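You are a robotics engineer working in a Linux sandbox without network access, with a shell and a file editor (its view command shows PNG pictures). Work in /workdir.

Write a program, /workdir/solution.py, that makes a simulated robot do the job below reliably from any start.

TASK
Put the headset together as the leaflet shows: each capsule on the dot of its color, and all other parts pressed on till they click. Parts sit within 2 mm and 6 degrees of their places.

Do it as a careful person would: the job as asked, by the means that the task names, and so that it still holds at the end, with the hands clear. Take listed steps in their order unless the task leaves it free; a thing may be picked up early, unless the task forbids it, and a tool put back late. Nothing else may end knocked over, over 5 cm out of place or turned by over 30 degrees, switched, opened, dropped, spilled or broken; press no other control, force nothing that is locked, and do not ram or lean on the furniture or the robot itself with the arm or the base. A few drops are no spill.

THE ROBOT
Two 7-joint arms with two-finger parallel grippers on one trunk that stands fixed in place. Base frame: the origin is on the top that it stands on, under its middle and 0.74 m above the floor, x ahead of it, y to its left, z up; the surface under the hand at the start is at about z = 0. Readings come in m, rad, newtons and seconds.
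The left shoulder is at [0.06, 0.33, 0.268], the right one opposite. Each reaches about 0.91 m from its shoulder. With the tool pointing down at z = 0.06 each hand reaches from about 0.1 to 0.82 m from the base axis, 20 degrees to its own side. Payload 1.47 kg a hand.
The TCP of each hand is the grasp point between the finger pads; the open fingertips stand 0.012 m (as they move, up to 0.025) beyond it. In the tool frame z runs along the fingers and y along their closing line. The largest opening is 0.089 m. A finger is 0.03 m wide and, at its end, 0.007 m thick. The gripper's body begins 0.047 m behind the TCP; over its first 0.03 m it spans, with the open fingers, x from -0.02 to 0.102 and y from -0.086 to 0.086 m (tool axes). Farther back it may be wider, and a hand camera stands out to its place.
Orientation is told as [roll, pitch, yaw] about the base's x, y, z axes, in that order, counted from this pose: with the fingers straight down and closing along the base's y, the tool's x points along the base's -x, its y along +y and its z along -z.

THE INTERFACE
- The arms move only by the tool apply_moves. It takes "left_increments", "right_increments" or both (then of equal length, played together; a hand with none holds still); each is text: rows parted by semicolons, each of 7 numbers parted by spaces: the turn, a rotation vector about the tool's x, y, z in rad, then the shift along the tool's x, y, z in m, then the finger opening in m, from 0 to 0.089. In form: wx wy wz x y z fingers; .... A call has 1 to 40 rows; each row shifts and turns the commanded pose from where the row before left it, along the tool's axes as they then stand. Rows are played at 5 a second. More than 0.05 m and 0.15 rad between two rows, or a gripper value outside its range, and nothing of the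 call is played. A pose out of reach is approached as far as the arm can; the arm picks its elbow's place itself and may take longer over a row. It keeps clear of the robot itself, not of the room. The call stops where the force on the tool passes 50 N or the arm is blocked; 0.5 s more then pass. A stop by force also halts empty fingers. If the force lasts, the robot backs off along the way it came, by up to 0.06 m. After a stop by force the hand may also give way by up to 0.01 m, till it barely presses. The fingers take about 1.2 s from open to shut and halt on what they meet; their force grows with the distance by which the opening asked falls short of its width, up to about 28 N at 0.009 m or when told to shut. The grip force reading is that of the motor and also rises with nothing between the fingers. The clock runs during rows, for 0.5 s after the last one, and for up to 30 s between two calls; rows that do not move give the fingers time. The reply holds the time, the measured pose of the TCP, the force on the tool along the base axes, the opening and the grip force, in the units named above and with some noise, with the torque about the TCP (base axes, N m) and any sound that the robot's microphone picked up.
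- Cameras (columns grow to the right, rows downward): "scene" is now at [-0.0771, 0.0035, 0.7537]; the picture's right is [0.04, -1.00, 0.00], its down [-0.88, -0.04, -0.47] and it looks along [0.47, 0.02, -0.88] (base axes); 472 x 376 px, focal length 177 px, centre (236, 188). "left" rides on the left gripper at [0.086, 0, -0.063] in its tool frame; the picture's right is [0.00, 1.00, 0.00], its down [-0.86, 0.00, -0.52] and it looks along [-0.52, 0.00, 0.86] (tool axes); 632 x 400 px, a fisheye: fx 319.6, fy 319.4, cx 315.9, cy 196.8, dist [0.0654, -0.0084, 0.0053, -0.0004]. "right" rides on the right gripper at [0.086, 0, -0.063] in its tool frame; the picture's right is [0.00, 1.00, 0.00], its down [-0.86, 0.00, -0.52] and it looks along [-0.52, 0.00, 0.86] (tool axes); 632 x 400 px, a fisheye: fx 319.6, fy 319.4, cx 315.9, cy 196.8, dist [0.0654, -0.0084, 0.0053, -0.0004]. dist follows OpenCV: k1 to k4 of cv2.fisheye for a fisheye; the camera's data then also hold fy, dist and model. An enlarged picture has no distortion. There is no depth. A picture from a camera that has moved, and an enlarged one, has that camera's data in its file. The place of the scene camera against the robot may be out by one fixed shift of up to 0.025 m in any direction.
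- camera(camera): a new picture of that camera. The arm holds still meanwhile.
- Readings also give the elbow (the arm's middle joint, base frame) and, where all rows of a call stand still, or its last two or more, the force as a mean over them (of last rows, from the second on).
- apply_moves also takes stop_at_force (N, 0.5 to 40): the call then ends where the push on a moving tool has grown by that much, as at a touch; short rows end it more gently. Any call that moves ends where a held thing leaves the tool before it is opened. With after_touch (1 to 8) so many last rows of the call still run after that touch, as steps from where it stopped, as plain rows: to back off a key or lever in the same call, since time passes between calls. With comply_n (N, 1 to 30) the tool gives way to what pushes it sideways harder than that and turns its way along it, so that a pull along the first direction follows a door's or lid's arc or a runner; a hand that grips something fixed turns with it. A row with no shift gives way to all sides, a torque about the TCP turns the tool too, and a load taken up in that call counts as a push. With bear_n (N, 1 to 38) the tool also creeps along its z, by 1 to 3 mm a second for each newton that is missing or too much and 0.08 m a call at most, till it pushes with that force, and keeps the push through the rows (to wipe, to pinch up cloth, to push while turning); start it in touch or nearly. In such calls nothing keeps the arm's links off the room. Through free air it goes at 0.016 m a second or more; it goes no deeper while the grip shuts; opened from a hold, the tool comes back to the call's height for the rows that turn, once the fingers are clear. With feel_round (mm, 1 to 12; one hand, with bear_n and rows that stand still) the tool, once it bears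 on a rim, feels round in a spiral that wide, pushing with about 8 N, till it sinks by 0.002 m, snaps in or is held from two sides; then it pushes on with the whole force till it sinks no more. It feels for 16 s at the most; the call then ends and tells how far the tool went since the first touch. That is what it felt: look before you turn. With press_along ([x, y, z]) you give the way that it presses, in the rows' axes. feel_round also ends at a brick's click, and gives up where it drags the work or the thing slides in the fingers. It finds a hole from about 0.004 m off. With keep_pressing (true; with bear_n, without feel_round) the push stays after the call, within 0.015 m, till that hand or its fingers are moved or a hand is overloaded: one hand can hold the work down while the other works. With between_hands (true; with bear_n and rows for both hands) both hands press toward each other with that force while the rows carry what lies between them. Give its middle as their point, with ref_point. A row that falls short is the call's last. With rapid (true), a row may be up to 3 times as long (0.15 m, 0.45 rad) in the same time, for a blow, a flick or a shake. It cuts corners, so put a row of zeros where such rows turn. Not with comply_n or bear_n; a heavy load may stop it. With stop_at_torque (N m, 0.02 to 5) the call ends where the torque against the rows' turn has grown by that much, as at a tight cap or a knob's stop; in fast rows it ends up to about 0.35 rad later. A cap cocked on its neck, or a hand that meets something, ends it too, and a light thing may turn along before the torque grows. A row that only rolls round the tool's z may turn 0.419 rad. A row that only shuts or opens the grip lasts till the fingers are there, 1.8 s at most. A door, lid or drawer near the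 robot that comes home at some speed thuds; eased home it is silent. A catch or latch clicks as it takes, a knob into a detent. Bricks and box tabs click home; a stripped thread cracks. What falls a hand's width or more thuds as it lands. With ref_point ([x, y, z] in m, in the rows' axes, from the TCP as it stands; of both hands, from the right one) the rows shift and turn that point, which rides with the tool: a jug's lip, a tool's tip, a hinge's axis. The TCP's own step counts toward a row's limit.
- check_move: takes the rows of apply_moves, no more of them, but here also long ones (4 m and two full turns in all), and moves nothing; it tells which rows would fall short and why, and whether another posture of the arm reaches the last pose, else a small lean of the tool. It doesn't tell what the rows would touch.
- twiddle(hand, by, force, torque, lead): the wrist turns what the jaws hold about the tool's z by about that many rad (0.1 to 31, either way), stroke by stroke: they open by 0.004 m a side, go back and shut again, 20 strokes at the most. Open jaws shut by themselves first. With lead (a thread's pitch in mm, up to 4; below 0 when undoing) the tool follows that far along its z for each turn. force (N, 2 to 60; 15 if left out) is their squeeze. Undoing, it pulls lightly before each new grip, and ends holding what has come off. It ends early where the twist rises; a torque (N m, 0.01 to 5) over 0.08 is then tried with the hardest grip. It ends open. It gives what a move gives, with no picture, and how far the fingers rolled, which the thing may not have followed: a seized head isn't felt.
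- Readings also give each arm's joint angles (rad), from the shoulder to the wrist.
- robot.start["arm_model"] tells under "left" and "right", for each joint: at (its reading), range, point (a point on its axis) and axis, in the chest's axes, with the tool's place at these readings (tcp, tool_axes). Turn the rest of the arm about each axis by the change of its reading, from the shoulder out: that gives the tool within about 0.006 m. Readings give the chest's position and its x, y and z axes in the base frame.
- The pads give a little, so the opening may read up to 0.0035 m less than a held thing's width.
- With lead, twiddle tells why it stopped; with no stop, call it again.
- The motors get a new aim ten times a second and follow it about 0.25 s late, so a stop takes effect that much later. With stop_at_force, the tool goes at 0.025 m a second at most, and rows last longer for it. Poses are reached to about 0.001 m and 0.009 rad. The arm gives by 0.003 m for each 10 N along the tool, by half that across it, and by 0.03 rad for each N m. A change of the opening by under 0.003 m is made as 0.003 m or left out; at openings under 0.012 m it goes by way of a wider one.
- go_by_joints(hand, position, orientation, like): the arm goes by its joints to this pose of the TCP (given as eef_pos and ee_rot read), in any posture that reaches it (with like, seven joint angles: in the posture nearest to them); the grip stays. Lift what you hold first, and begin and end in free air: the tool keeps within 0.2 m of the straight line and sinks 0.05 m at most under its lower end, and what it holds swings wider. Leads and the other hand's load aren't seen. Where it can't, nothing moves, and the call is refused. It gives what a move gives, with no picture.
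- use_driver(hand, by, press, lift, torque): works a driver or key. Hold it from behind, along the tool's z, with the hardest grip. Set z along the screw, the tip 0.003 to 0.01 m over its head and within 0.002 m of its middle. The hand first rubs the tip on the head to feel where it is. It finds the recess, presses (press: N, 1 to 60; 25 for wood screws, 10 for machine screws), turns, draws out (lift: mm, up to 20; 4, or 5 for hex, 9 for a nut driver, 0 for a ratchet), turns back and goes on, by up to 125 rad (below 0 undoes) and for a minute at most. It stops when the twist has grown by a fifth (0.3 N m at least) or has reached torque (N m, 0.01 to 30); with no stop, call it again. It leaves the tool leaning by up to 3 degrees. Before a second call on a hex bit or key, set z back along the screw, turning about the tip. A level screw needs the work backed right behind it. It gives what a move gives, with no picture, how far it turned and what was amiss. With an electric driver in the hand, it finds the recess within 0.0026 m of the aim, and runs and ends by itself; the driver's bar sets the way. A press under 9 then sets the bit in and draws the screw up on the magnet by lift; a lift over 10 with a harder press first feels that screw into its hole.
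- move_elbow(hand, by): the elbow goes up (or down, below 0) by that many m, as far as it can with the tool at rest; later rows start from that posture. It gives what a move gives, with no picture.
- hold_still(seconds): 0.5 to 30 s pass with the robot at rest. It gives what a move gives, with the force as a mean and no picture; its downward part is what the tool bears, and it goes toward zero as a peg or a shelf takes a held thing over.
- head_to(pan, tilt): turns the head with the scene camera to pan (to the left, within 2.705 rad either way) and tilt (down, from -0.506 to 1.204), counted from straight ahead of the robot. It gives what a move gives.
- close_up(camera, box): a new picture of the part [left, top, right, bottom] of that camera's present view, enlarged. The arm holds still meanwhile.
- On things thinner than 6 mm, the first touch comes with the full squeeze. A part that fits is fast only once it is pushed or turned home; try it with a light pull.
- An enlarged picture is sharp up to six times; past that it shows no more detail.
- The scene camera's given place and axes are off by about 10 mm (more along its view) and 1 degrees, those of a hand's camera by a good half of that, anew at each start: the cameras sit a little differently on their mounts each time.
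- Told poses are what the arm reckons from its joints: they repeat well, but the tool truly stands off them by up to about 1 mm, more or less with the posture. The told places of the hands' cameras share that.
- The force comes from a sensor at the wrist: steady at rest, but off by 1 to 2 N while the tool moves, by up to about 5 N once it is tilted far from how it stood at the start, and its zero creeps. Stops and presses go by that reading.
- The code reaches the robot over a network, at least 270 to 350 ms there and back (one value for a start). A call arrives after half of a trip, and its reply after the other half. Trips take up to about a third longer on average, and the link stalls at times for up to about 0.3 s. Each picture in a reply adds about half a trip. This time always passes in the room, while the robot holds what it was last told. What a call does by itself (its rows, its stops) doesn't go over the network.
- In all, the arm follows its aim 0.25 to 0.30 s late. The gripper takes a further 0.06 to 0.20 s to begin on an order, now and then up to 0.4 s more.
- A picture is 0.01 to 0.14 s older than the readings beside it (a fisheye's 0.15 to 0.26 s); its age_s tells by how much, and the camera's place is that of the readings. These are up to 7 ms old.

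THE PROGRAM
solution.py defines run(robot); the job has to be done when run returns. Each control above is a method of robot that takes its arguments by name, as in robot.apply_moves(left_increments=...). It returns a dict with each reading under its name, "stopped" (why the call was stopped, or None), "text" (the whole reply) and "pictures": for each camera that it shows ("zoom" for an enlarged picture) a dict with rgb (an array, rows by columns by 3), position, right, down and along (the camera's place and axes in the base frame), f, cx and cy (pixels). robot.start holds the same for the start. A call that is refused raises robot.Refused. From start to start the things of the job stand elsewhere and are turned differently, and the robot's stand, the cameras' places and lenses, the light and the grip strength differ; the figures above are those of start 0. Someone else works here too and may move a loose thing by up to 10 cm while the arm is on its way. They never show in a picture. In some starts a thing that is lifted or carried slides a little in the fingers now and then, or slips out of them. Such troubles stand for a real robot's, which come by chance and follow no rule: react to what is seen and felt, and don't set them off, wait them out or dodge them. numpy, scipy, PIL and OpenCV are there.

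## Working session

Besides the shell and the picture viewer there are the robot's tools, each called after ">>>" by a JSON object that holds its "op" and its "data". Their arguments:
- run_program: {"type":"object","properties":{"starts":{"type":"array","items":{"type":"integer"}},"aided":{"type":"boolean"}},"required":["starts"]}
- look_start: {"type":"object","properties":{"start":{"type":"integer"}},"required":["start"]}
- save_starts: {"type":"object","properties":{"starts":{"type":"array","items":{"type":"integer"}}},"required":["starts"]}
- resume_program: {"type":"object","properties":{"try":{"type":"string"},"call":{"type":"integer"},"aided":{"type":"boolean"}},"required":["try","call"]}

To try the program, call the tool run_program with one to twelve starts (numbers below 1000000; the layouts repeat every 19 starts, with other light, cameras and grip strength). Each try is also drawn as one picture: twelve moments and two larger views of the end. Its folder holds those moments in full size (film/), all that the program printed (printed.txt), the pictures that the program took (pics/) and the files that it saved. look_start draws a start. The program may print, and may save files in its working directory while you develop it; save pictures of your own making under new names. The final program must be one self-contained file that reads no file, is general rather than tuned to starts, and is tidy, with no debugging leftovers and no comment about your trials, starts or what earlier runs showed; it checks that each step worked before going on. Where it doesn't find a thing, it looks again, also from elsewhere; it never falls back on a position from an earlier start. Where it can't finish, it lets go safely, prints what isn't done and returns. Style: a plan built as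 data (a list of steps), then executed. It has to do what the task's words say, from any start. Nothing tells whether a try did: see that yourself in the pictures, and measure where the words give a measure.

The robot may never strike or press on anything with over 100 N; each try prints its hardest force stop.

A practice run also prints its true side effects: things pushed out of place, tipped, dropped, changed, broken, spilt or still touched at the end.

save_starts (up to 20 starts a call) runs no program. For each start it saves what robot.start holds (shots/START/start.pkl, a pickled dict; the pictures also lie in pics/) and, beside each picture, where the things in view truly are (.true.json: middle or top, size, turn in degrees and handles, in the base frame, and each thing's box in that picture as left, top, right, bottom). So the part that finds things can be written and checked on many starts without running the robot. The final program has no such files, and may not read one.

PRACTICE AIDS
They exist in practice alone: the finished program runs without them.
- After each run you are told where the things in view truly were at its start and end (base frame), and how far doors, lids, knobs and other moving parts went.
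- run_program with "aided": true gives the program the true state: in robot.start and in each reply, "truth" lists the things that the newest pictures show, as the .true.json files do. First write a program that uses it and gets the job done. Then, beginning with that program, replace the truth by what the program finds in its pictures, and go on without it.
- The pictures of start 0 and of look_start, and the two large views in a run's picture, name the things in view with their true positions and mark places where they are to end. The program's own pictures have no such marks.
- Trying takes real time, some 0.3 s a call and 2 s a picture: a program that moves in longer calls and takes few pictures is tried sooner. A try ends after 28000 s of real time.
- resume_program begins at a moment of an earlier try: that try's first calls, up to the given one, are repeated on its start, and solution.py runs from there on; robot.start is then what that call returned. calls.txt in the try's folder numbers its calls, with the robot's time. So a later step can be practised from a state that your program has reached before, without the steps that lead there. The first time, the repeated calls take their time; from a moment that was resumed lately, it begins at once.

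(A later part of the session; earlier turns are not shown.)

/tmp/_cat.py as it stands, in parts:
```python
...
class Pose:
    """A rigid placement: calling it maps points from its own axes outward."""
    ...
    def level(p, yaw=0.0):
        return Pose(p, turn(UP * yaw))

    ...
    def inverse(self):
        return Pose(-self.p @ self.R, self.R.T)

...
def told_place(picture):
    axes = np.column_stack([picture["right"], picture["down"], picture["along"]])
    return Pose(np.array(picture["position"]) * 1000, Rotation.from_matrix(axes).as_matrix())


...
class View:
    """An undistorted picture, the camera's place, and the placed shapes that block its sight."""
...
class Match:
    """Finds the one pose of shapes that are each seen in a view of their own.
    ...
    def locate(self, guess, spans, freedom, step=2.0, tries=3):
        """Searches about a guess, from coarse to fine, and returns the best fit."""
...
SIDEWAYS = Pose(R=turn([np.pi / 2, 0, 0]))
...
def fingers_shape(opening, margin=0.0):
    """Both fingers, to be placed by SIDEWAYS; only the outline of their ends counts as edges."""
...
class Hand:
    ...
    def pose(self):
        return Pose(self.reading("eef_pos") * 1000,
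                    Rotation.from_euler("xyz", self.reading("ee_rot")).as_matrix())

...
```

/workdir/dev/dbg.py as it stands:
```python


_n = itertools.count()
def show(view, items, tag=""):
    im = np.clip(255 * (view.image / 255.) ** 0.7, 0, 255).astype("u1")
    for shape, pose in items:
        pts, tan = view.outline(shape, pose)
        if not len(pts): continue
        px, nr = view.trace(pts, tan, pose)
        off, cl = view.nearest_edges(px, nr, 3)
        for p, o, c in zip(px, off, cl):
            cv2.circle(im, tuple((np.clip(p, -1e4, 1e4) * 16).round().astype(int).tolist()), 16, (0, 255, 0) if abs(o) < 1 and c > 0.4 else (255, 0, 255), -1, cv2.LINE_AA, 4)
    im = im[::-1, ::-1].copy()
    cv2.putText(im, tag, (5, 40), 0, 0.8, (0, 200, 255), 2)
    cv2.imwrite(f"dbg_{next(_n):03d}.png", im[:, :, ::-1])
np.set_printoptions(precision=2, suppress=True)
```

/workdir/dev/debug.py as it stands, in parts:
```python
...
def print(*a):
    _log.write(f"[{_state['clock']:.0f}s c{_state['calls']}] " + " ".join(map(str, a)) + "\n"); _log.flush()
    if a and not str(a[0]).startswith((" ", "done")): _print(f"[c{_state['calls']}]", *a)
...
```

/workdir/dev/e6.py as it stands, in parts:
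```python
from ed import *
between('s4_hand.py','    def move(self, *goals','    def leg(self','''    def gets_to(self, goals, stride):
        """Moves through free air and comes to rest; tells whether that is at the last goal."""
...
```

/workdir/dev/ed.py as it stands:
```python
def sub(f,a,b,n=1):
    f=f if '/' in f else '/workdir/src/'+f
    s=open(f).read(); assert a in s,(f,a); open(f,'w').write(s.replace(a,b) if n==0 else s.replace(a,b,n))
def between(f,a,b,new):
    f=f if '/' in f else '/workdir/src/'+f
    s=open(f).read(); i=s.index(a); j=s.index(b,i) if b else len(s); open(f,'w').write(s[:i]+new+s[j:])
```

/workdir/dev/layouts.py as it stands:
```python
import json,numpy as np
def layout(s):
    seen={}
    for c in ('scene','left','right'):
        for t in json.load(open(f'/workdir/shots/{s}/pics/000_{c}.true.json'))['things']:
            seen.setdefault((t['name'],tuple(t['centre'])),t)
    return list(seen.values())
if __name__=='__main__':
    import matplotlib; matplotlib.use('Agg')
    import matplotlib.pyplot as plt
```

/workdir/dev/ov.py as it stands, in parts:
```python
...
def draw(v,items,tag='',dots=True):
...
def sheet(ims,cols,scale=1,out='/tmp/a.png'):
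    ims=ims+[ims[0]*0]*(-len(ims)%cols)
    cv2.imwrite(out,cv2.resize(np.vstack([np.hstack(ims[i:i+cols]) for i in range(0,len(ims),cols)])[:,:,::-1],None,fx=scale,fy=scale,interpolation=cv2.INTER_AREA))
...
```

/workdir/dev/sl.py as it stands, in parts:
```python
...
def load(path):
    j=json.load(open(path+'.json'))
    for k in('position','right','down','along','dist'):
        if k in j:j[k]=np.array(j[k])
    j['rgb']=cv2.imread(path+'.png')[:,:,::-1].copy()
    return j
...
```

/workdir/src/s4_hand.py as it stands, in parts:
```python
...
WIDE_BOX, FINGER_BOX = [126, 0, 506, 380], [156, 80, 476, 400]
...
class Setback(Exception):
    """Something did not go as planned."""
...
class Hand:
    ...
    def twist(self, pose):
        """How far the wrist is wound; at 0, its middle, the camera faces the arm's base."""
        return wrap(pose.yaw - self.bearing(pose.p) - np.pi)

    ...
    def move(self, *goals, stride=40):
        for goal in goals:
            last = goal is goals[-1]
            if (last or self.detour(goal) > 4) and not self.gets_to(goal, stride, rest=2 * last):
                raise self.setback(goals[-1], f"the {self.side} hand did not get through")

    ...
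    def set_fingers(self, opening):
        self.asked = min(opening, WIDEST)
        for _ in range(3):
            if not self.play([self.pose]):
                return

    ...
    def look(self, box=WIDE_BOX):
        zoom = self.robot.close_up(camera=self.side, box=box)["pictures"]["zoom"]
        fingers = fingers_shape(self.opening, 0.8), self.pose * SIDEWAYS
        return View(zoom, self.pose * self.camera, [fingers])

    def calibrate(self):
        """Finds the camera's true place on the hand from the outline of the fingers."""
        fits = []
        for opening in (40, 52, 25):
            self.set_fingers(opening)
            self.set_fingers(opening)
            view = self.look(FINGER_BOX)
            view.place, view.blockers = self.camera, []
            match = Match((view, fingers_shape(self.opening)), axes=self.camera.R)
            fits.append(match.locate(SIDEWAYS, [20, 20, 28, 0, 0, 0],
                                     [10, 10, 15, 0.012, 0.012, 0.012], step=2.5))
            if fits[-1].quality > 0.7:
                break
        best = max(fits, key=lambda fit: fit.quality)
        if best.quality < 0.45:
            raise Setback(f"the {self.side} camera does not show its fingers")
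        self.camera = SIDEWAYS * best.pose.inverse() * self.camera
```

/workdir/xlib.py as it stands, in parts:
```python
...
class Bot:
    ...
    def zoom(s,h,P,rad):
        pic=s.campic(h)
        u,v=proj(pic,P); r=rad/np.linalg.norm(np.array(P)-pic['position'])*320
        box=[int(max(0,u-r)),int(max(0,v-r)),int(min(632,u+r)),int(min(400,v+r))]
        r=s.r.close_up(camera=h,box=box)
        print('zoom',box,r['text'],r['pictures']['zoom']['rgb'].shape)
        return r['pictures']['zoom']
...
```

```bash
cd /workdir; cat src/s8_work.py src/s9_plan.py; cat dev/debug.py dev/x24.py dev/ov.py
```

```text
# ----------------------------------------------------------------------------
# The work
# ----------------------------------------------------------------------------

EASY, AWKWARD = 3.0, 8.0


class Job:
    def __init__(self, robot, plan):
        self.robot, self.plan, self.done = robot, plan, set()
        self.bench, self.survey, self.frame = Bench(robot), None, None
        self.chance = np.random.default_rng(0)

    def left_to_do(self):
        return [step for step in self.plan if step not in self.done]

    def get_bearings(self, _):
        bench, views = self.bench, []
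        for hand in bench.hands:
            hand.calibrate()
            fingers = fingers_shape(WIDEST, 4), hand.first_pose * SIDEWAYS
            views.append(View(straightened(hand.lens), hand.first_pose * hand.camera, [fingers]))
        bench.room = Room(self.robot.start["pictures"]["scene"], bench.hands, views)
        middle = Pose(np.mean([hand.first_pose.p for hand in bench.hands], axis=0) * [0.8, 0.8, 0])
        self.frame = bench.frame = Frame(middle)
        bench.things = [self.frame, *(Thing(step.kind, middle) for step in self.plan if step.kind)]
        self.survey = Survey(bench)

    def lay_out_frame(self, _):
        """Moves the frame only if a seat on it could not be worked at where it lies."""
        if self.frame_cost(self.frame.pose) > AWKWARD:
            self.shift(self.frame)

    def mount(self, step):
        if step not in self.frame.parts:
            self.place(self.fetch(step), step)
        self.press(step)

    def withdraw(self, _):
        for hand in self.bench.hands:
            if hand.pose.p[2] < 200:
                hand.asked = WIDEST
                rest = hand.polar(hand.bearing(hand.pose.p), 360, 280)
                if not self.bench.travel(hand, rest):
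                    hand.rise(80)

    def take_stock(self):
        """Gets both hands empty and off the table, finds what is missing, and stands up what fell."""
        for hand in self.bench.hands:
            if hand.pose.p[2] < 68:
                if not hand.load and hand.opening - hand.asked > 1:
                    hand.set_fingers(hand.opening + 8)
                hand.rise(90 - hand.pose.p[2])
            if hand.load:
                self.put_down(hand, hand.load_pose if self.frame.found else hand.load.pose)
        for _ in range(5 * bool(self.survey)):
            self.survey.find_all()
            thing = next((thing for thing in self.bench.loose() if askew(thing.pose)), None)
            if not thing:
                break
            self.put_down(self.pick(thing, functools.partial(self.bench.rescues, thing)), thing.pose)

    def let_go(self):
        """Lowers whatever is held till it rests, and lifts the hands away."""
        for hand in self.bench.hands:
            if hand.load:
                hand.sink(hand.grip.place.p[2] - 2, 4, stride=3)
                self.release(hand)
            hand.rise(max(0, 150 - hand.pose.p[2]))

    # Choosing how

    def seat_costs(self, step, part, frame_pose, posts):
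        """What it costs to seat the part, for each hand and grip."""
        seat = frame_pose * self.frame.seat(step)
        if self.bench.room.clearance(part.posts(seat)) < 4:
            return []
        return [Way(cheapest(self.bench.ways(hand, grip, part, seat, posts, slack=6)), hand, grip, seat)
                for hand in self.bench.hands for grip in grips(part.kind.holds[:1])]

    def frame_cost(self, pose):
        """What the most awkward of the remaining parts would cost with the frame at this pose."""
        cost = 0
        for step in self.left_to_do():
            if step.kind and cost < np.inf:
                cost = max(cost, cheapest(self.seat_costs(step, Thing(step.kind, pose), pose, np.zeros((0, 4)))))
        return cost

    def fetch(self, step):
        """Gets a hand to hold a part for the step, in a grip in which it can seat it."""
        bench, frame = self.bench, self.frame
        seat = frame.pose * frame.seat(step)
        part = min((thing for thing in bench.loose() if thing.kind is step.kind),
                   key=lambda thing: np.linalg.norm(thing.pose.p - seat.p))
        if cheapest(self.seat_costs(step, part, frame.pose, frame.posts())) > AWKWARD + 2:
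            self.shift(frame)
        for other in bench.loose():
            gap = footprint_gap(part.posts(frame.pose * frame.seat(step)), other.posts())
            if other not in (frame, part) and (gap < 6 or gap < 20 and cheapest(
                    self.seat_costs(step, part, frame.pose, bench.posts(part))) > AWKWARD + 2):
                self.shift(other)
        seatings = self.seat_costs(step, part, frame.pose, bench.posts(part))

        def picks(pose):
            return [way._replace(cost=way.cost + seating.cost - cheapest(seatings))
                    for seating in seatings if seating.cost < np.inf
                    for way in bench.ways(seating.hand, seating.grip, part, pose, bench.posts(part))]

        if cheapest(picks(part.pose)) > AWKWARD:
            self.shift(part, lambda pose: cheapest(picks(pose)))
        return self.pick(part, picks)

    def shift(self, thing, cost_there=None):
        """Moves a thing to a free place nearby from where the work is easy, if there is a way."""
        bench, posts, plans = self.bench, self.bench.posts(thing), []
        cost_there = cost_there or (self.frame_cost if thing is self.frame else lambda pose: 0)
        picks = sorted((bench.ways(hand, grip, thing, thing.pose, posts) for hand in bench.hands
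                        for grip in grips(thing.kind.holds[1:], LEANS[:3])), key=cheapest)
        places = ((pose, cost_there(pose)) for pose in bench.free_places(thing, thing.pose))
        for pose, cost in itertools.islice(((pose, cost) for pose, cost in places if cost < EASY), 30):
            for ways in filter(None, picks[:5]):
                put = cheapest(bench.ways(ways[0].hand, ways[0].grip, thing, pose, posts))
                plans.append((cheapest(ways) + put + cost + np.linalg.norm(pose.p - thing.pose.p) / 150,
                              ways[0], pose))
        cost, way, pose = min(plans, key=lambda plan: plan[0], default=(np.inf, None, None))
        if cost < np.inf:
            self.put_down(self.pick(thing, lambda at: bench.ways(way.hand, way.grip, thing, at, posts)), pose)

    # Handling

    def pick(self, thing, ways_at):
        """Looks at the thing from close by, grips it, measures how it is held, and lifts it."""
        bench, name, ways = self.bench, thing.kind.name, ways_at(thing.pose)
        if not ways:
            self.shift(min((other for other in bench.loose() if other is not thing), default=thing,
                           key=lambda other: footprint_gap(thing.posts(), other.posts())))
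            raise Setback(f"the fingers had no room by the {name}")
        planned = bench.approach(ways)
        hand, hold, lay_askew = planned.hand, planned.grip.hold, askew(thing.pose)
        measure = thing.measure_freely if lay_askew else functools.partial(thing.measure, at=hold.at)
        hand.set_fingers(hold.width + 14)
        fit = measure(hand.look(), thing.pose, 12)
        if fit.quality < 0.45:
            thing.mistaken.append(thing.pose.p)
            thing.lose(thing.pose)
            raise hand.setback(planned.goal, f"the {name} is not where it was")
        thing.pose = fit.pose
        way = min((way for way in ways_at(thing.pose) if way.hand is hand and way.grip.hold is hold
                   and (planned.goal.inverse() * way.goal).angle < 0.4),
                  key=lambda way: way.cost + 10 * (planned.goal.inverse() * way.goal).angle, default=None)
        if not way:
            raise Setback(f"the {name} needs another grip")
        hand.descend(way.goal)
        hand.set_fingers(hold.squeeze)
        hand.set_fingers(hold.squeeze)
        fit = measure(hand.look(), thing.pose, 4)
        if abs(hand.opening - hold.width) > 7 or fit.quality < 0.35 and not lay_askew:
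            hand.set_fingers(hold.width + 14)
            raise hand.setback(way.goal, f"the grip on the {name} is not right")
        place = (fit.pose if fit.quality > 0.35 else thing.pose).inverse() * hand.pose
        grip = way.grip._replace(place=place, quality=fit.quality)
        hand.load, hand.grip, thing.fallen = thing, righted(thing, grip) if lay_askew else grip, lay_askew
        hand.rise(HOVER)
        return hand

    def release(self, hand):
        hand.load = None
        hand.set_fingers(hand.grip.hold.width + 6)
        hand.rise(HOVER)

    def put_down(self, hand, near):
        bench, thing = self.bench, hand.load
        way = bench.approach([
            way._replace(cost=way.cost + np.linalg.norm(pose.p - near.p) / 20
                         + abs(wrap(pose.yaw - near.yaw)) * thing.kind.lever / 12)
            for pose in itertools.islice(bench.free_places(thing, near), 30)
            for way in bench.ways(hand, hand.grip, thing, pose, bench.posts(), slack=6)])
        hand.sink(way.goal.p[2] - 1, 4, stride=2.5)
        if hand.load_pose.p[2] > 12:
            raise hand.setback(way.goal, f"something lies where the {thing.kind.name} was to go")
        thing.pose, thing.found = way.pose, not thing.fallen
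        self.release(hand)

    def held_pose(self, hand, view):
        """Where the picture shows the held part, which may droop a little about the pads."""
        part, pivot = hand.load, Pose(hand.load.kind.mounting.pivot)
        match = Match((view, part.shape.around(pivot.p, 200)), axes=turn(UP * hand.pose.yaw))
        guess, long = hand.load_pose * pivot, part.kind.lever > 0
        fit = match.locate(guess, [0, 0, 0, 0, 0.2 * long, 0], [2, 2, 0, 0, 0.05 * long, 0.03 * long], 0.6, 1)
        if (np.linalg.norm(fit.pose.p - guess.p) > 1.3 or fit.pose.tilt > 0.15
                or fit.quality < 0.6 * hand.grip.quality):
            raise Setback(f"the {part.kind.name} has slid in the fingers")
        return fit.pose * pivot.inverse()

    def inspect(self, hand, view, seat):
        """Measures where the frame lies, and checks the part that was last put on this seat."""
        frame = self.frame
        fit = frame.measure(view, frame.pose, 12, frame.seats[seat])
        if fit.quality < 0.4:
            frame.found = False
            raise hand.setback(hand.pose, "the frame is not where it was")
        frame.pose = fit.pose
        for step, part in [item for item in frame.parts.items() if item[0].seat == seat][-1:]:
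            if not part.clicked:
                self.check_part(hand, view, step, part)

    def check_part(self, hand, view, step, part):
        """A part counts as lost once two looks in a row have not shown it on its seat."""
        seat = self.frame.pose * self.frame.seat(step)
        view.blockers.append((FRAME.shape, self.frame.pose))
        fit = part.measure(view, seat.shifted(UP * bool(step.kind.mounting.forces)), 4, radius=32)
        view.blockers.pop()
        doubted, part.doubted = part.doubted, fit.quality < 0.35 or math.hypot(*(fit.pose.p - seat.p)[:2]) > 2.5
        if part.doubted and doubted:
            self.undo(step)
            raise Setback(f"the {part.kind.name} is not on the {step.seat}")
        if part.doubted:
            raise hand.setback(hand.pose, f"the {part.kind.name} does not show clearly on the {step.seat}")

    def undo(self, step):
        """Counts the step's part as fallen, so that it is looked for, taken up and put on anew."""
        self.frame.parts[step].lose(self.frame.pose * self.frame.seat(step))
        self.frame.note(step, None)
        self.done.discard(step)

    def place(self, hand, step):
        """Lowers the held part onto its seat, and lets go if it went down as far as it should."""
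        bench, frame, part, clicks = self.bench, self.frame, hand.load, hand.clicks
        for _ in range(3):
            seat = frame.pose * frame.seat(step)
            way = bench.approach(bench.ways(hand, hand.grip, part, seat, bench.posts(), slack=6), ahead=30)
            view = hand.look()
            held = self.held_pose(hand, view)
            view.blockers.append((part.shape, held))
            self.inspect(hand, view, step.seat)
            local = frame.measure(view, frame.pose, 1, frame.seats[step.seat], part.own_posts[0, 2] + 6).pose
            target = local * frame.seat(step) * seat.inverse() * way.pose
            goal = target * Pose.level([*held.p[:2], hand.load_pose.p[2]], held.yaw).inverse() * hand.pose
            if self.lower(hand, Pose.level(goal.p, goal.yaw), target):
                part.clicked = hand.clicks > clicks
                frame.note(step, part)
                self.release(hand)
                return
            hand.rise(HOVER)
        raise hand.setback(goal, f"the {part.kind.name} does not go onto the {step.seat}")

    def lower(self, hand, goal, target):
        """Tells whether the part goes down onto its seat; a hard one hops about on the rim to find it.

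        The arm moves in whole millimetres, so each hop also leans the hand a little.
        """
        mounting, hold = hand.load.kind.mounting, hand.grip.hold
        hand.line_up(goal.shifted(UP * mounting.lead))
        for spread in np.linspace(0, 0.6, 14):
            hand.sink(goal.p[2] + 0.8 * bool(mounting.forces), 4)
            if hold.width - hold.squeeze < 5:
                return self.seen_height(hand) - target.p[2] < mounting.play
            if hand.pose.p[2] - goal.p[2] < mounting.play:
                return True
            above = hand.pose.shifted(UP * 3)
            dither = self.chance.normal(0, [spread, spread, 0, 0.007, 0.007, 0])
            aim = target.nudged(dither) * target.inverse() * goal
            hand.play([above, *[aim.at_height(above.p[2])] * 3])
        return False

    def seen_height(self, hand):
        """How high the held part is; a soft one gives no touch, but rides up in its light grip."""
        pose, = hand.load.match(hand.look()).search(hand.load_pose.shifted(UP * 7), [1, 1, 9, 0, 0, 0], 0.5)
        return pose.p[2]

    def press(self, step):
        """Checks the part on its seat and, if it is one that clicks, presses until it does."""
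        bench, frame, part, mounting = self.bench, self.frame, self.frame.parts[step], step.kind.mounting
        seat = frame.pose * frame.seat(step)
        _, hand, grip, pose = bench.approach(
            [way for hand in bench.hands for grip in grips([mounting.press])
             for way in bench.ways(hand, grip, part, seat, bench.posts(), slack=0)], ahead=30)
        hand.set_fingers(mounting.press.squeeze)
        self.inspect(hand, hand.look(), step.seat)
        if part.clicked or not mounting.forces:
            return
        goal, clicks = frame.pose * frame.seat(step) * seat.inverse() * pose * grip.place, hand.clicks
        hand.descend(goal)
        for force in mounting.forces:
            if hand.clicks == clicks:
                hand.sink(goal.p[2] - 10 - 0.5 * force, force)
        hand.rise(HOVER)
        part.clicked, part.presses = hand.clicks > clicks, part.presses + 1
        frame.note(step, part)
        if not part.clicked:
            if part.presses > 1:
                self.undo(step)
            raise hand.setback(goal, f"the {part.kind.name} has not clicked")


# ----------------------------------------------------------------------------
# The plan, in the leaflet's order
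# ----------------------------------------------------------------------------

class Step:
    def __init__(self, action, kind=None, seat=None):
        self.action, self.kind, self.seat = action, kind, seat

    def __str__(self):
        return f"{self.kind.name} onto the {self.seat}" if self.kind else self.action.__name__.replace("_", " ")


PLAN = [
    Step(Job.get_bearings),
    Step(Job.lay_out_frame),
    Step(Job.mount, BLUE_CAPSULE, "blue dot"),
    Step(Job.mount, RED_CAPSULE, "red dot"),
    Step(Job.mount, GRILLE, "blue dot"),
    Step(Job.mount, GRILLE, "red dot"),
    Step(Job.mount, CUSHION, "blue dot"),
    Step(Job.mount, CUSHION, "red dot"),
    Step(Job.mount, BOOM, "peg"),
    Step(Job.mount, FOAM, "pin"),
    Step(Job.withdraw),
]
TRIES_PER_STEP = 10


def run(robot):
    job, tries = Job(robot, PLAN), dict.fromkeys(PLAN, 0)
    while job.left_to_do() and tries[job.left_to_do()[0]] < TRIES_PER_STEP:
        step = job.left_to_do()[0]
        tries[step] += 1
        try:
            job.take_stock()
            step.action(job, step)
            job.done.add(step)
            print("done:", step)
        except (Setback, robot.Refused) as setback:
            print(f"setback at {step}: {setback}")
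    if job.left_to_do():
        print("not done:", "; ".join(map(str, job.left_to_do())))
        with contextlib.suppress(Setback, robot.Refused):
            job.let_go()


# ---- development only ----
import time as _time, json as _json
np.set_printoptions(precision=1, suppress=True)
_log = open("log.txt", "w"); _n = itertools.count(); _state = {"clock": 0, "calls": 0, "view": -1}
_print = print
def print(*a):
    _log.write(f"[{_state['clock']:.0f}s c{_state['calls']}] " + " ".join(map(str, a)) + "\n"); _log.flush()
    if a and not str(a[0]).startswith((" ", "done")): _print(f"[c{_state['calls']}]", *a)
def _P(p): return f"{p.p} y{p.yaw:.2f}" + (f" t{p.tilt:.2f}" if p.tilt > 0.01 else "")
def _wrap(cls, name, before=None, after=None):
    f = getattr(cls, name)
    def g(*a, **k):
        if before: before(*a, **k)
        r = f(*a, **k)
        if after: after(r, *a, **k)
        return r
    g.__name__ = name
    setattr(cls, name, g)
_views = {}
def _pic(r, hand, box=0):
    _state["view"] += 1; r.number = _state["view"]
    _views[r.number] = dict(place=[r.place.p.tolist(), r.place.R.tolist()], hand=[hand.pose.p.tolist(), hand.pose.R.tolist()], opening=hand.opening, side=hand.side, fits=[])
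    print(f"   picture {r.number} {hand.side} {_P(hand.pose)} open {hand.opening:.1f}")
_wrap(Hand, "look", after=_pic)
def _note(view, name, fit, extra=""):
    if hasattr(view, "number"):
        _views[view.number]["fits"].append([name, fit.pose.p.tolist(), fit.pose.R.tolist(), fit.quality])
        _json.dump(_views, open("views.json", "w"))
def _meas(r, t, view, guess, reach, at=(0, 0), radius=250):
    if reach != 5:
        _note(view, t.kind.name, r)
        print(f"    fit {t.kind.name} r{reach}/{radius} q{r.quality:.2f}/{r.count} {_P(r.pose)} moved {np.linalg.norm(r.pose([*at[:2], 0]) - guess([*at[:2], 0])):.1f}")
_measure = Thing.measure
_wrap(Thing, "measure", after=_meas)
def _free(r, t, view, guess, reach):
    if reach != 2:
        _note(view, t.kind.name, r); print(f"    free fit {t.kind.name} r{reach} q{r.quality:.2f}/{r.count} {_P(r.pose)} low {t.lowest(r.pose):.1f} moved {np.linalg.norm(r.pose(t.middle.p) - guess(t.middle.p)):.1f}")
_wrap(Thing, "measure_freely", after=_free)
def _ref(r, m, pose, freedom, *a):
    if len(m.sights) == 1 and freedom[0] == 2:
        _note(m.sights[0][0], "load", r._replace(pose=r.pose)); print(f"    load q{r.quality:.2f}/{r.count} shift {(r.pose.p - pose.p) @ m.axes} tilt {r.pose.tilt:.2f}")
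_wrap(Match, "refine", after=_ref)
_wrap(Job, "seen_height", after=lambda r, j, h: print(f"   height {r:.1f} (by hand {h.load_pose.p[2]:.1f})"))
_wrap(Hand, "sink", after=lambda r, h, z, force, **k: print(f"   sink {force} N -> {r} at {h.pose.p[2] - z:.1f} {h.pose.p} clicks {h.clicks} F{h.reading('ft_force')}"))
_wrap(Hand, "gets_to", after=lambda r, h, goal, *a, **k: r or print(f"   NOT THERE {h.side} {_P(h.pose)} for {_P(goal)} F{h.reading('ft_force')} j{h.reading('joint angles')}", [l for l in h.reply["text"].split("\n") if "reach" in l or "stopped" in l]))
_wrap(Hand, "line_up", after=lambda r, h, goal: print(f"   lined up {h.pose.p - goal.p}"))
_wrap(Hand, "can_follow", after=lambda r, h, goals: r or print(f"   cannot follow {h.side}", _P(goals[-1]), len(goals), _state.get("check", "")[:200]))
_wrap(Hand, "calibrate", after=lambda r, h: print(f"   camera {h.side} {h.camera.p}"))
_wrap(Bench, "approach", after=lambda r, *a, **k: print(f"  approach {r.hand.side} cost {r.cost:.1f} {_P(r.goal)} twist {r.hand.twist(r.goal):.1f} reach {r.hand.reach(r.goal):.0f}"))
_wrap(Bench, "paths", after=lambda r, b, h, goal: r or print(f"   no path {h.side} {_P(h.pose)} -> {_P(goal)}"))
_wrap(Job, "shift", before=lambda j, t, c=0: print(f" shift {t.kind.name} from {_P(t.pose)}"))
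_wrap(Job, "pick", before=lambda j, t, w: print(f" pick {t.kind.name} {_P(t.pose)}"))
_wrap(Job, "place", before=lambda j, h, s: print(f" place {s}"))
_wrap(Job, "press", before=lambda j, s: print(f" press {s}"))
_wrap(Job, "put_down", before=lambda j, h, n: print(f" put down {h.load.kind.name} near {_P(n)}"))
def _adopt(r, s, view, t, fits, least):
    if t.found:
        f, = [f for f in fits if f.pose is t.pose]; _note(view, t.kind.name, f); print(f"    {'kept' if least < .5 else 'found'} {t.kind.name} q{f.quality:.2f}/{f.count} {_P(t.pose)}")
    elif least < .5: print(f"    lost {t.kind.name}")
    if t.fallen:
        for f in sorted(fits, key=lambda fit: (0.3 - fit.quality) * fit.count)[:4]: print(f"      guess q{f.quality:.2f}/{f.count} {_P(f.pose)} low {t.lowest(f.pose):.0f}", s.could_be(t, f.pose), s.in_view(view, t, f.pose), t.has_its_colour(view, f.pose))
_wrap(Survey, "adopt", after=_adopt)
_wrap(Survey, "study", after=lambda r, s, v: print("  missing:", [t.kind.name for t in s.bench.loose() if not t.found]))
class _Robot:
    def __init__(s, r): s.r, s.start, s.Refused = r, r.start, r.Refused
    def __getattr__(s, name):
        def call(**k):
            _state["calls"] += 1
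            reply = getattr(s.r, name)(**k)
            _state["clock"] = reply.get("clock", _state["clock"])
            if name == "check_move": _state["check"] = reply["text"]
            if name == "apply_moves" and (reply.get("heard") or reply["stopped"] and "stop_at_force" not in k or "left" in str(reply["stopped"])):
                print("    !", str(reply["stopped"]).split("; the comm")[0][15:], "| heard", reply.get("heard"))
            return reply
        return call
_run = run
def run(robot):
    t = _time.time(); _run(_Robot(robot)); print(f"end: {_state['clock']:.0f} s, {_state['view'] + 1} pictures, real {_time.time() - t:.0f} s, cpu {_time.process_time():.0f}")
# chaos: drops each part once, mostly over the frame
_place = Job.place; _dropped = set()
def place(job, hand, step):
    if step in _dropped: return _place(job, hand, step)
    _dropped.add(step); rng = np.random.default_rng(int(abs(hand.first_pose.p[0]) * 1000) + PLAN.index(step)); part = hand.load
    posts = job.frame.posts()
    for _ in range(20):
        x, y = posts[rng.integers(len(posts)) if rng.random() < .5 else rng.integers(len(FRAME.posts) - 4, len(posts)), :2] + rng.normal(0, 18, 2)
        ways = [w for w in job.bench.ways(hand, hand.grip, part, Pose.level([x, y, step.kind.mounting.home], part.pose.yaw), np.zeros((0, 4))) if w.cost < 3]
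        if ways: break
    else: return _place(job, hand, step)
    job.bench.approach(ways)
    hand.load = None; hand.asked = min(89, hand.grip.hold.width + 12); d = radial(rng.uniform(0, 7)) * 7; at = hand.pose
    hand.play([at.shifted(d * k) for k in (1, 2, 3, 2, 1, 0, 0, 0)])
    hand.load = part; print(" CHAOS drop", part.kind.name, _P(hand.load_pose)); hand.lose_load()
Job.place = place
def print(*a):
    _log.write(f"[{_state['clock']:.0f}s c{_state['calls']}] " + " ".join(map(str, a)) + "\n"); _log.flush()
    if a and str(a[0]).startswith(("not done", "end")): _print(str(a)[:150])
"""ov.py RUN cols scale n n n: overlays of the last fits in these pictures -> /tmp/a.png"""
import sys; sys.path.insert(0,'/workdir/dev')
from sl import *
KINDS={k.name:k for k in (BLUE_CAPSULE,RED_CAPSULE,GRILLE,CUSHION,FOAM,BOOM,FRAME)}
class Run:
    def __init__(s,name):
        s.dir=glob.glob(f'/workdir/runs/{name}')[0]; s.V=json.load(open(s.dir+'/views.json'))
        s.pics=sorted(glob.glob(s.dir+'/pics/*zoom.png'),key=lambda f:int(f.split('/')[-1].split('_')[0]))
    def view(s,n):
        d=s.V.get(str(n))
        P=lambda a:Pose(a[0],np.array(a[1]))
        v=View(load(s.pics[n][:-4]),P(d['place']),[(fingers_shape(d['opening'],.8),P(d['hand'])*SIDEWAYS)]); v.hand=P(d['hand'])
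        v.fits=[(f[0],P(f[1:3]),f[3]) for f in d['fits']]
        return v
    def held(s,n):
        for k in range(n,0,-1):
            for f in s.V.get(str(k),{'fits':[]})['fits']:
                if k<n and f[0] in KINDS and f[0]!='frame' and abs(f[1][2])<.5: return f[0]
def draw(v,items,tag='',dots=True):
    im=np.clip(255*(v.image/255.)**0.6,0,255).astype('u1')
    for shape,pose in items if dots else []:
        pts,tan=v.outline(shape,pose)
        if not len(pts): continue
        px,nr=v.trace(pts,tan,pose); off,cl=v.nearest_edges(px,nr,3)
        for p,o,c in zip(px,off,cl):
            cv2.circle(im,tuple((np.clip(p,-1e4,1e4)*16).round().astype(int).tolist()),18,(0,255,0) if abs(o)<1 and c>.4 else (255,255,0) if c>.4 else (255,0,255),-1,cv2.LINE_AA,4)
    im=cv2.resize(im[::-1,::-1],(632,632)); cv2.putText(im,tag,(5,30),0,.9,(0,200,255),2); return im
def sheet(ims,cols,scale=1,out='/tmp/a.png'):
    ims=ims+[ims[0]*0]*(-len(ims)%cols)
    cv2.imwrite(out,cv2.resize(np.vstack([np.hstack(ims[i:i+cols]) for i in range(0,len(ims),cols)])[:,:,::-1],None,fx=scale,fy=scale,interpolation=cv2.INTER_AREA))
if __name__=='__main__':
    r=Run(sys.argv[1]); ims=[]
    for a in sys.argv[4:]:
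        n=int(a.rstrip('r'))
        if a.endswith('r') or str(n) not in r.V:
            im=cv2.resize((255*(cv2.imread(r.pics[n])[::-1,::-1,::-1]/255.)**.6).astype('u1'),(632,632)); cv2.putText(im,str(n),(5,30),0,.9,(0,200,255),2); ims.append(im); continue
        v=r.view(n); last={(r.held(n) if k=='load' else k):(p*Pose(KINDS[r.held(n)].mounting.pivot).inverse() if k=='load' else p) for k,p,q in v.fits}
        ims.append(draw(v,[(KINDS[k].shape,p) for k,p in last.items()],str(n)))
    sheet(ims,int(sys.argv[2]),float(sys.argv[3]))
```

```bash
cd /workdir; cat dev/sl.py; ls runs/035_start55/pics | head -12; head -20 runs/035_start55/log.txt; ls runs; grep -h "camera " runs/03[05]*/log.txt | head -50
```

```text
import json,cv2,numpy as np,glob,pickle,time,itertools
def load(path):
    j=json.load(open(path+'.json'))
    for k in('position','right','down','along','dist'):
        if k in j:j[k]=np.array(j[k])
    j['rgb']=cv2.imread(path+'.png')[:,:,::-1].copy()
    return j
_src=''.join(open(f).read() for f in sorted(glob.glob('/workdir/src/s*.py')))
open('/tmp/_cat.py','w').write(_src)
exec(compile(_src,'/tmp/_cat.py','exec'),globals())
exec(open('/workdir/dev/dbg.py').read(),globals())
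def data(s):
    log=json.load(open(f'/workdir/runs/020_start{s}/log.json'))
    pics=sorted(glob.glob(f'/workdir/runs/020_start{s}/pics/*zoom.png'))[1:]
    return [(l,load(p[:-4])) for l,p in zip(log,pics)]
from layouts import layout
000_left.json
000_left.png
000_right.json
000_right.png
000_scene.json
000_scene.png
003_zoom.json
003_zoom.png
007_zoom.json
007_zoom.png
010_zoom.json
010_zoom.png
[2s c3]    picture 0 left [444.6 128.1 252.1] y0.00 open 40.1
[6s c6]    picture 1 left [444.6 128.1 252.1] y0.00 open 52.1
[9s c9]    picture 2 left [444.6 128.1 252.1] y0.00 open 25.2
[9s c9] setback at get bearings: the left camera does not show its fingers
[12s c12]    picture 3 left [444.6 128.1 252.1] y0.00 open 40.1
[15s c15]    picture 4 left [444.6 128.1 252.1] y0.00 open 52.1
[19s c18]    picture 5 left [444.6 128.1 252.1] y0.00 open 25.2
[19s c18] setback at get bearings: the left camera does not show its fingers
[22s c21]    picture 6 left [444.6 128.1 252.1] y0.00 open 40.1
[25s c24]    picture 7 left [444.6 128.1 252.1] y0.00 open 52.1
[28s c27]    picture 8 left [444.6 128.1 252.1] y0.00 open 25.2
[28s c27] setback at get bearings: the left camera does not show its fingers
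[31s c30]    picture 9 left [444.6 128.1 252.1] y0.00 open 40.1
[34s c33]    picture 10 left [444.6 128.1 252.1] y0.00 open 52.1
[38s c36]    picture 11 left [444.6 128.1 252.1] y0.00 open 25.2
[38s c36] setback at get bearings: the left camera does not show its fingers
[41s c39]    picture 12 left [444.6 128.1 252.1] y0.00 open 40.1
[44s c42]    picture 13 left [444.6 128.1 252.1] y0.00 open 52.1
[48s c45]    picture 14 left [444.6 128.1 252.1] y0.00 open 25.2
[48s c45] setback at get bearings: the left camera does not show its fingers
002_start1
003_start0
004_start0
006_start0
007_start0
008_start0
009_start0
010_start0
011_start0
012_start0
013_start0
014_start0
015_start0
016_start0
017_start0
018_start0
019_start0
020_start0
020_start115
020_start116
020_start117
021_start0
022_start0
023_start0
024_start0
025_start10
025_start116
025_start18
025_start2
026_start10
027_start2
028_start2
029_start2
030_start101
030_start121
030_start141
030_start161
030_start181
030_start20
030_start201
030_start221
030_start241
030_start41
030_start61
030_start81
031_start181
032_start20
033_start221
035_start38
035_start40
035_start52
035_start53
035_start54
035_start55
[3s c3]    camera left [-84.5   2.9  60.1]
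[7s c6]    camera right [-85.4   2.   59.2]
[3s c3]    camera left [-75.7  -1.3  50.6]
[7s c6]    camera right [-79.3   0.3  53. ]
[3s c3]    camera left [-88.3  -3.6  69.4]
[7s c6]    camera right [-92.7   8.3  62.8]
[3s c3]    camera left [-80.4  -1.3  59.8]
[7s c6]    camera right [-89.9   0.3  68.5]
[3s c3]    camera left [-83.4  -1.9  68. ]
[7s c6]    camera right [-85.9  -5.7  60.8]
[3s c3]    camera left [-82.2  -7.   61.5]
[6s c6]    camera right [-81.6   1.1  63.6]
[3s c3]    camera left [-85.7  -4.3  65.9]
[7s c6]    camera right [-86.7  -0.1  71. ]
[3s c3]    camera left [-83.3  -0.5  62.8]
[7s c6]    camera right [-81.4   1.4  61.5]
[3s c3]    camera left [-89.5   1.2  65.4]
[7s c6]    camera right [-83.2  -4.6  64.3]
[3s c3]    camera left [-80.8   2.4  53.3]
[7s c6]    camera right [-93.7  -2.6  61.8]
[10s c9]    camera left [-82.7   2.3  55.6]
[14s c12]    camera right [-93.6   6.4  75.1]
[3s c3]    camera left [-91.7  -2.8  72.4]
[6s c6]    camera right [-79.1  10.6  64.3]
[3s c3]    camera left [-93.3  -4.   61.7]
[7s c6]    camera right [-87.6  -3.4  72.2]
[2s c3]    camera left [-83.4   0.8  60.4]
[6s c6]    camera right [-87.6  -0.8  66.2]
[3s c3]    camera left [-91.9  -1.6  72. ]
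[10s c9]    camera right [-84.4   1.2  68.3]
[3s c3]    camera left [-87.4   0.9  61.3]
[7s c6]    camera right [-92.7   3.2  74.9]
[3s c3]    camera left [-84.5  -2.7  55. ]
[7s c6]    camera right [-90.4  -2.7  67.7]
[9s c9] setback at get bearings: the left camera does not show its fingers
[19s c18] setback at get bearings: the left camera does not show its fingers
[28s c27] setback at get bearings: the left camera does not show its fingers
[38s c36] setback at get bearings: the left camera does not show its fingers
[48s c45] setback at get bearings: the left camera does not show its fingers
[57s c54] setback at get bearings: the left camera does not show its fingers
[67s c63] setback at get bearings: the left camera does not show its fingers
[77s c72] setback at get bearings: the left camera does not show its fingers
[87s c81] setback at get bearings: the left camera does not show its fingers
[97s c90] setback at get bearings: the left camera does not show its fingers
```

```bash
cd /workdir; cat > dev/cal.py <<'EOF'
import sys,re; sys.path.insert(0,'/workdir/dev')
from ov import *
def cases(run):
    L=open(f'/workdir/runs/{run}/log.txt').read()
    pics=sorted(glob.glob(f'/workdir/runs/{run}/pics/*zoom.png'),key=lambda f:int(f.split('/')[-1].split('_')[0]))
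    out=[]
    for m in re.finditer(r'picture (\d+) (\w+) \[(.*?)\] y\S+ open (\S+)',L):
        n=int(m[1])
        if n>5: break
        p=load(pics[n][:-4])
        if abs(p['f']-load(pics[0][:-4])['f'])>40 or float(m[4])>60: break
        hand=Pose([float(x) for x in m[3].split()])
        cam=hand.inverse()*told_place(load(f'/workdir/runs/{run}/pics/000_{m[2]}'))
        out.append((m[2],float(m[4]),cam,p))
    return out
if __name__=='__main__':
    ims=[]
    for side,op,cam,p in cases(sys.argv[1])[:3]:
        v=View(p,cam); sh=fingers_shape(op); m=Match((v,sh),axes=cam.R)
        t=time.time(); f=m.locate(SIDEWAYS,[20,20,28,0,0,0],[10,10,15,.012,.012,.012],step=2.5)
        print(side,op,f.quality,f.count,(SIDEWAYS*f.pose.inverse()*cam).p,cam.p,time.time()-t,v.grain)
        ims+=[draw(v,[(sh,f.pose)],str(op)),draw(v,[(sh,SIDEWAYS)],'told')]
    sheet(ims[::2]+ims[1::2],3,.8)
EOF
python3 dev/cal.py 035_start55
```

```text
left 40.1 0.4004374685497355 229 [-98.5   -5.12  86.55] [-86.   -0.6  63. ] 0.15033888816833496 0.9494498328725716
left 52.1 0.3202320921722631 226 [-86.72 -22.37  99.66] [-86.   -0.6  63. ] 0.15397047996520996 0.9149173749295605
left 25.2 0.4330935036915449 230 [-101.03   -1.26   78.85] [-86.   -0.6  63. ] 0.15892982482910156 0.9679842352686838
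```

View /tmp/a.png

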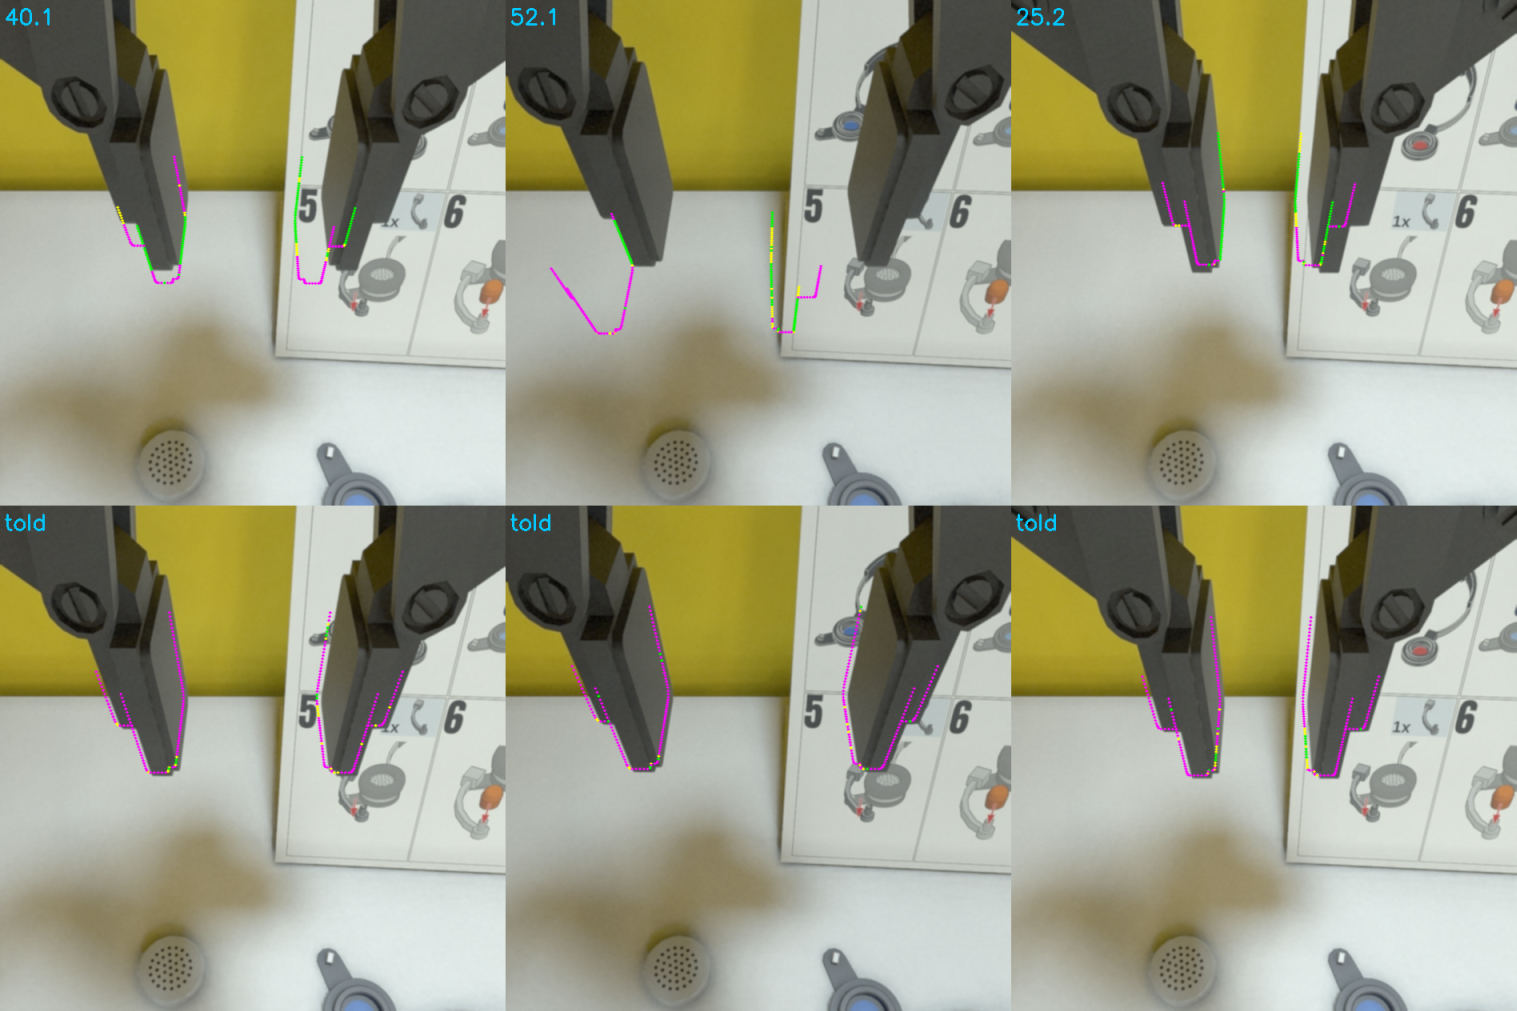

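```bash
cd /workdir; cat > /tmp/c2.py <<'EOF'
import sys; sys.path.insert(0,'/workdir/dev')
from cal import *
import os
np.set_printoptions(precision=1,suppress=True)
for run in sorted(os.listdir('/workdir/runs')):
    if run[:3] not in('025','030','035'): continue
    for side,op,cam,p in cases(run)[:6 if '55' not in run else 3]:
        v=View(p,cam); sh=fingers_shape(op); m=Match((v,sh),axes=cam.R); s=''
        for step,tries in((2.5,3),(1.0,6)):
            t=time.time(); f=m.locate(SIDEWAYS,[20,20,28,0,0,0],[10,10,15,.012,.012,.012],step=step,tries=tries)
            s+=f" | q{f.quality:.2f} {(SIDEWAYS*f.pose.inverse()*cam).p} {time.time()-t:.1f}s"
        print(run,side[0],int(op),s)
EOF
python3 /tmp/c2.py
```

```text
025_start10 l 40  | q0.83 [-89.   -6.   61.3] 0.1s | q0.83 [-89.   -6.   61.3] 0.5s
025_start10 r 39  | q0.86 [-93.1   1.5  70.3] 0.1s | q0.86 [-93.1   1.5  70.3] 0.3s
025_start116 l 39  | q0.88 [-86.2  -4.   61.3] 0.1s | q0.89 [-86.2  -4.   61.3] 0.3s
025_start116 r 39  | q0.85 [-88.6  -1.9  58.2] 0.1s | q0.85 [-88.6  -1.9  58.2] 0.3s
025_start18 l 40  | q0.83 [-85.8   1.7  66.2] 0.1s | q0.83 [-85.8   1.7  66.2] 0.4s
025_start18 r 39  | q0.87 [-89.2   0.4  67.8] 0.1s | q0.87 [-89.2   0.4  67.8] 0.3s
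025_start2 l 39  | q0.86 [-82.9  -2.   67.1] 0.1s | q0.86 [-82.9  -2.   67.1] 0.3s
025_start2 r 39  | q0.87 [-79.5   6.6  66. ] 0.1s | q0.87 [-79.5   6.6  66. ] 0.4s
030_start101 l 40  | q0.89 [-84.5   2.9  60.1] 0.1s | q0.89 [-84.5   2.9  60. ] 0.4s
030_start101 r 39  | q0.85 [-85.4   2.   59.3] 0.1s | q0.85 [-85.4   2.   59.3] 0.3s
030_start121 l 40  | q0.87 [-75.8  -1.2  50.4] 0.2s | q0.87 [-75.8  -1.2  50.4] 0.4s
030_start121 r 39  | q0.82 [-79.3   0.3  53.1] 0.1s | q0.82 [-79.3   0.3  53.1] 0.3s
030_start141 l 40  | q0.83 [-88.3  -3.5  69.4] 0.1s | q0.83 [-88.3  -3.5  69.4] 0.4s
030_start141 r 40  | q0.80 [-92.7   8.3  62.8] 0.1s | q0.80 [-92.7   8.3  62.8] 0.3s
030_start161 l 40  | q0.80 [-80.5  -1.3  59.8] 0.1s | q0.80 [-80.5  -1.3  59.8] 0.3s
030_start161 r 40  | q0.89 [-89.9   0.4  68.5] 0.1s | q0.89 [-89.9   0.4  68.5] 0.3s
030_start181 l 39  | q0.80 [-83.4  -1.9  68. ] 0.1s | q0.80 [-83.4  -2.   68. ] 0.3s
030_start181 r 39  | q0.87 [-86.   -5.8  60.7] 0.1s | q0.87 [-86.   -5.8  60.7] 0.4s
030_start20 l 40  | q0.90 [-82.3  -7.   61.4] 0.1s | q0.90 [-82.3  -7.   61.4] 0.3s
030_start20 r 40  | q0.84 [-81.6   1.1  63.5] 0.1s | q0.84 [-81.6   1.1  63.5] 0.3s
030_start201 l 40  | q0.86 [-85.7  -4.4  65.9] 0.1s | q0.86 [-85.7  -4.4  65.9] 0.3s
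030_start201 r 40  | q0.85 [-86.7  -0.1  71. ] 0.1s | q0.85 [-86.7  -0.1  71. ] 0.4s
030_start221 l 40  | q0.87 [-83.2  -0.5  62.8] 0.1s | q0.87 [-83.2  -0.5  62.8] 0.3s
030_start221 r 40  | q0.81 [-81.5   1.4  61.4] 0.1s | q0.81 [-81.5   1.4  61.4] 0.3s
030_start241 l 39  | q0.87 [-89.5   1.2  65.4] 0.1s | q0.87 [-89.5   1.2  65.4] 0.3s
030_start241 r 39  | q0.81 [-83.2  -4.5  64.3] 0.1s | q0.81 [-83.2  -4.6  64.3] 0.4s
030_start41 l 40  | q0.81 [-80.8   2.4  53.3] 0.1s | q0.81 [-80.8   2.4  53.3] 0.3s
030_start41 r 40  | q0.85 [-93.7  -2.6  61.7] 0.1s | q0.85 [-93.7  -2.6  61.7] 0.4s
030_start61 l 39  | q0.44 [-104.5   -1.9   75.8] 0.2s | q0.84 [-82.4   2.3  55.1] 0.7s
030_start61 l 52  | q0.45 [-120.1   -8.3   75.7] 0.2s | q0.81 [-82.7   2.3  55.4] 0.6s
030_start61 l 25  | q0.85 [-82.7   2.3  55.6] 0.2s | q0.85 [-82.7   2.3  55.6] 0.4s
030_start61 r 39  | q0.82 [-93.7   6.4  75. ] 0.1s | q0.83 [-93.7   6.4  75. ] 0.5s
030_start81 l 40  | q0.82 [-91.7  -2.8  72.4] 0.1s | q0.82 [-91.7  -2.8  72.4] 0.4s
030_start81 r 39  | q0.87 [-79.1  10.6  64.3] 0.1s | q0.87 [-79.1  10.6  64.3] 0.4s
035_start38 l 40  | q0.87 [-93.3  -4.   61.7] 0.1s | q0.88 [-93.3  -4.   61.7] 0.5s
035_start38 r 40  | q0.85 [-87.6  -3.4  72.2] 0.2s | q0.85 [-87.6  -3.4  72.2] 0.5s
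035_start40 l 40  | q0.84 [-83.4   0.8  60.3] 0.2s | q0.84 [-83.4   0.8  60.4] 0.5s
035_start40 r 40  | q0.82 [-87.4  -0.8  66.3] 0.2s | q0.82 [-87.5  -0.8  66.3] 0.6s
035_start52 l 40  | q0.85 [-92.1  -1.6  71.8] 0.2s | q0.85 [-92.1  -1.6  71.8] 0.5s
035_start52 r 40  | q0.28 [-108.1  -12.8   77.5] 0.1s | q0.84 [-84.4   1.2  68.5] 0.5s
035_start52 r 51  | q0.86 [-84.4   1.2  68.3] 0.2s | q0.86 [-84.4   1.2  68.3] 0.6s
035_start53 l 40  | q0.79 [-87.4   0.9  61.3] 0.2s | q0.79 [-87.4   0.9  61.2] 0.5s
035_start53 r 39  | q0.87 [-92.7   3.2  74.9] 0.2s | q0.87 [-92.7   3.2  74.9] 0.4s
035_start54 l 40  | q0.83 [-84.4  -2.7  55.1] 0.1s | q0.83 [-84.4  -2.7  55.1] 0.7s
035_start54 r 40  | q0.86 [-90.5  -2.7  67.6] 0.2s | q0.86 [-90.5  -2.7  67.6] 0.6s
035_start55 l 40  | q0.40 [-98.5  -5.1  86.6] 0.2s | q0.88 [-85.1  -0.4  63.7] 0.5s
035_start55 l 52  | q0.32 [-86.7 -22.4  99.7] 0.2s | q0.86 [-85.2  -0.3  63.7] 0.6s
035_start55 l 25  | q0.43 [-101.    -1.3   78.9] 0.2s | q0.88 [-85.3  -0.3  63.6] 0.6s
```

```bash
cd /workdir/dev; cat > /tmp/e1.py <<'EOF'
from ed import *
f='s4_hand.py'
s=open('/workdir/src/'+f).read()
i=s.index('    def calibrate(self):')
s=s[:i]+'''    def calibrate(self):
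        """Finds the camera's true place on the hand from the outline of the fingers."""
        for opening in (40, 52, 25):
            self.set_fingers(opening)
            self.set_fingers(opening)
            view = self.look(FINGER_BOX)
            view.place, view.blockers = self.camera, []
            fit = Match((view, fingers_shape(self.opening)), axes=self.camera.R).locate(
                SIDEWAYS, [20, 20, 28, 0, 0, 0], [10, 10, 15, 0.012, 0.012, 0.012], step=1, tries=6)
            if fit.quality > 0.6:
                self.camera = SIDEWAYS * fit.pose.inverse() * self.camera
                return
            self.move(Pose.level(self.pose.p, self.pose.yaw - 0.2 * np.sign(self.twist(self.pose))))
        raise Setback(f"the {self.side} camera does not show its fingers")


'''
open('/workdir/src/'+f,'w').write(s)
EOF
PYTHONPATH=. python3 /tmp/e1.py; cd ..; grep -h -A1 "NOT THERE" runs/035*/log.txt | cut -c1-330 | head -60
```

```text
[1386s c633]    NOT THERE right [363.  129.9  51.1] y-2.71 for [362.8 128.9  47.1] y-2.71 F[-1.1 -1.3  7.8] j[ 0.6  0.6  0.5  1.9 -0.3  0.8  0.8] []
[1386s c633] setback at grille onto the red dot: the right hand did not get through
--
[2214s c1059]    NOT THERE left [-84.3 342.9 232.8] y0.00 t0.26 for [-84.2 342.6  78.8] y0.00 t0.26 F[ 0.3 -0.5 -1.3] j[-1.1 -2.  -0.6  2.6 -0.6  2.4  1.8] ["left hand out of reach, approached as far as the arm can: row 1 (row 1: the arm would meet the robot's body; short by 0.038 m and 0.0 rad)"]
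[2214s c1059] setback at grille onto the red dot: the left hand did not get through
--
[2726s c1193]    NOT THERE left [283.6  52.5  50.6] y-2.27 for [282.9  52.9  46.9] y-2.26 F[ 1.8 -1.4  7.6] j[-0.1 -0.   1.   2.7  0.   0.5  1.7] []
[2726s c1193] setback at grille onto the red dot: the left hand did not get through
--
[2859s c1266]    NOT THERE right [284.4  55.4  51.7] y-2.53 for [283.9  54.3  47.8] y-2.53 F[-1.2 -1.3  8.7] j[ 2.2  0.6 -1.2  2.3  0.8  0.8 -0.1] []
[2859s c1266] setback at grille onto the red dot: the right hand did not get through
```

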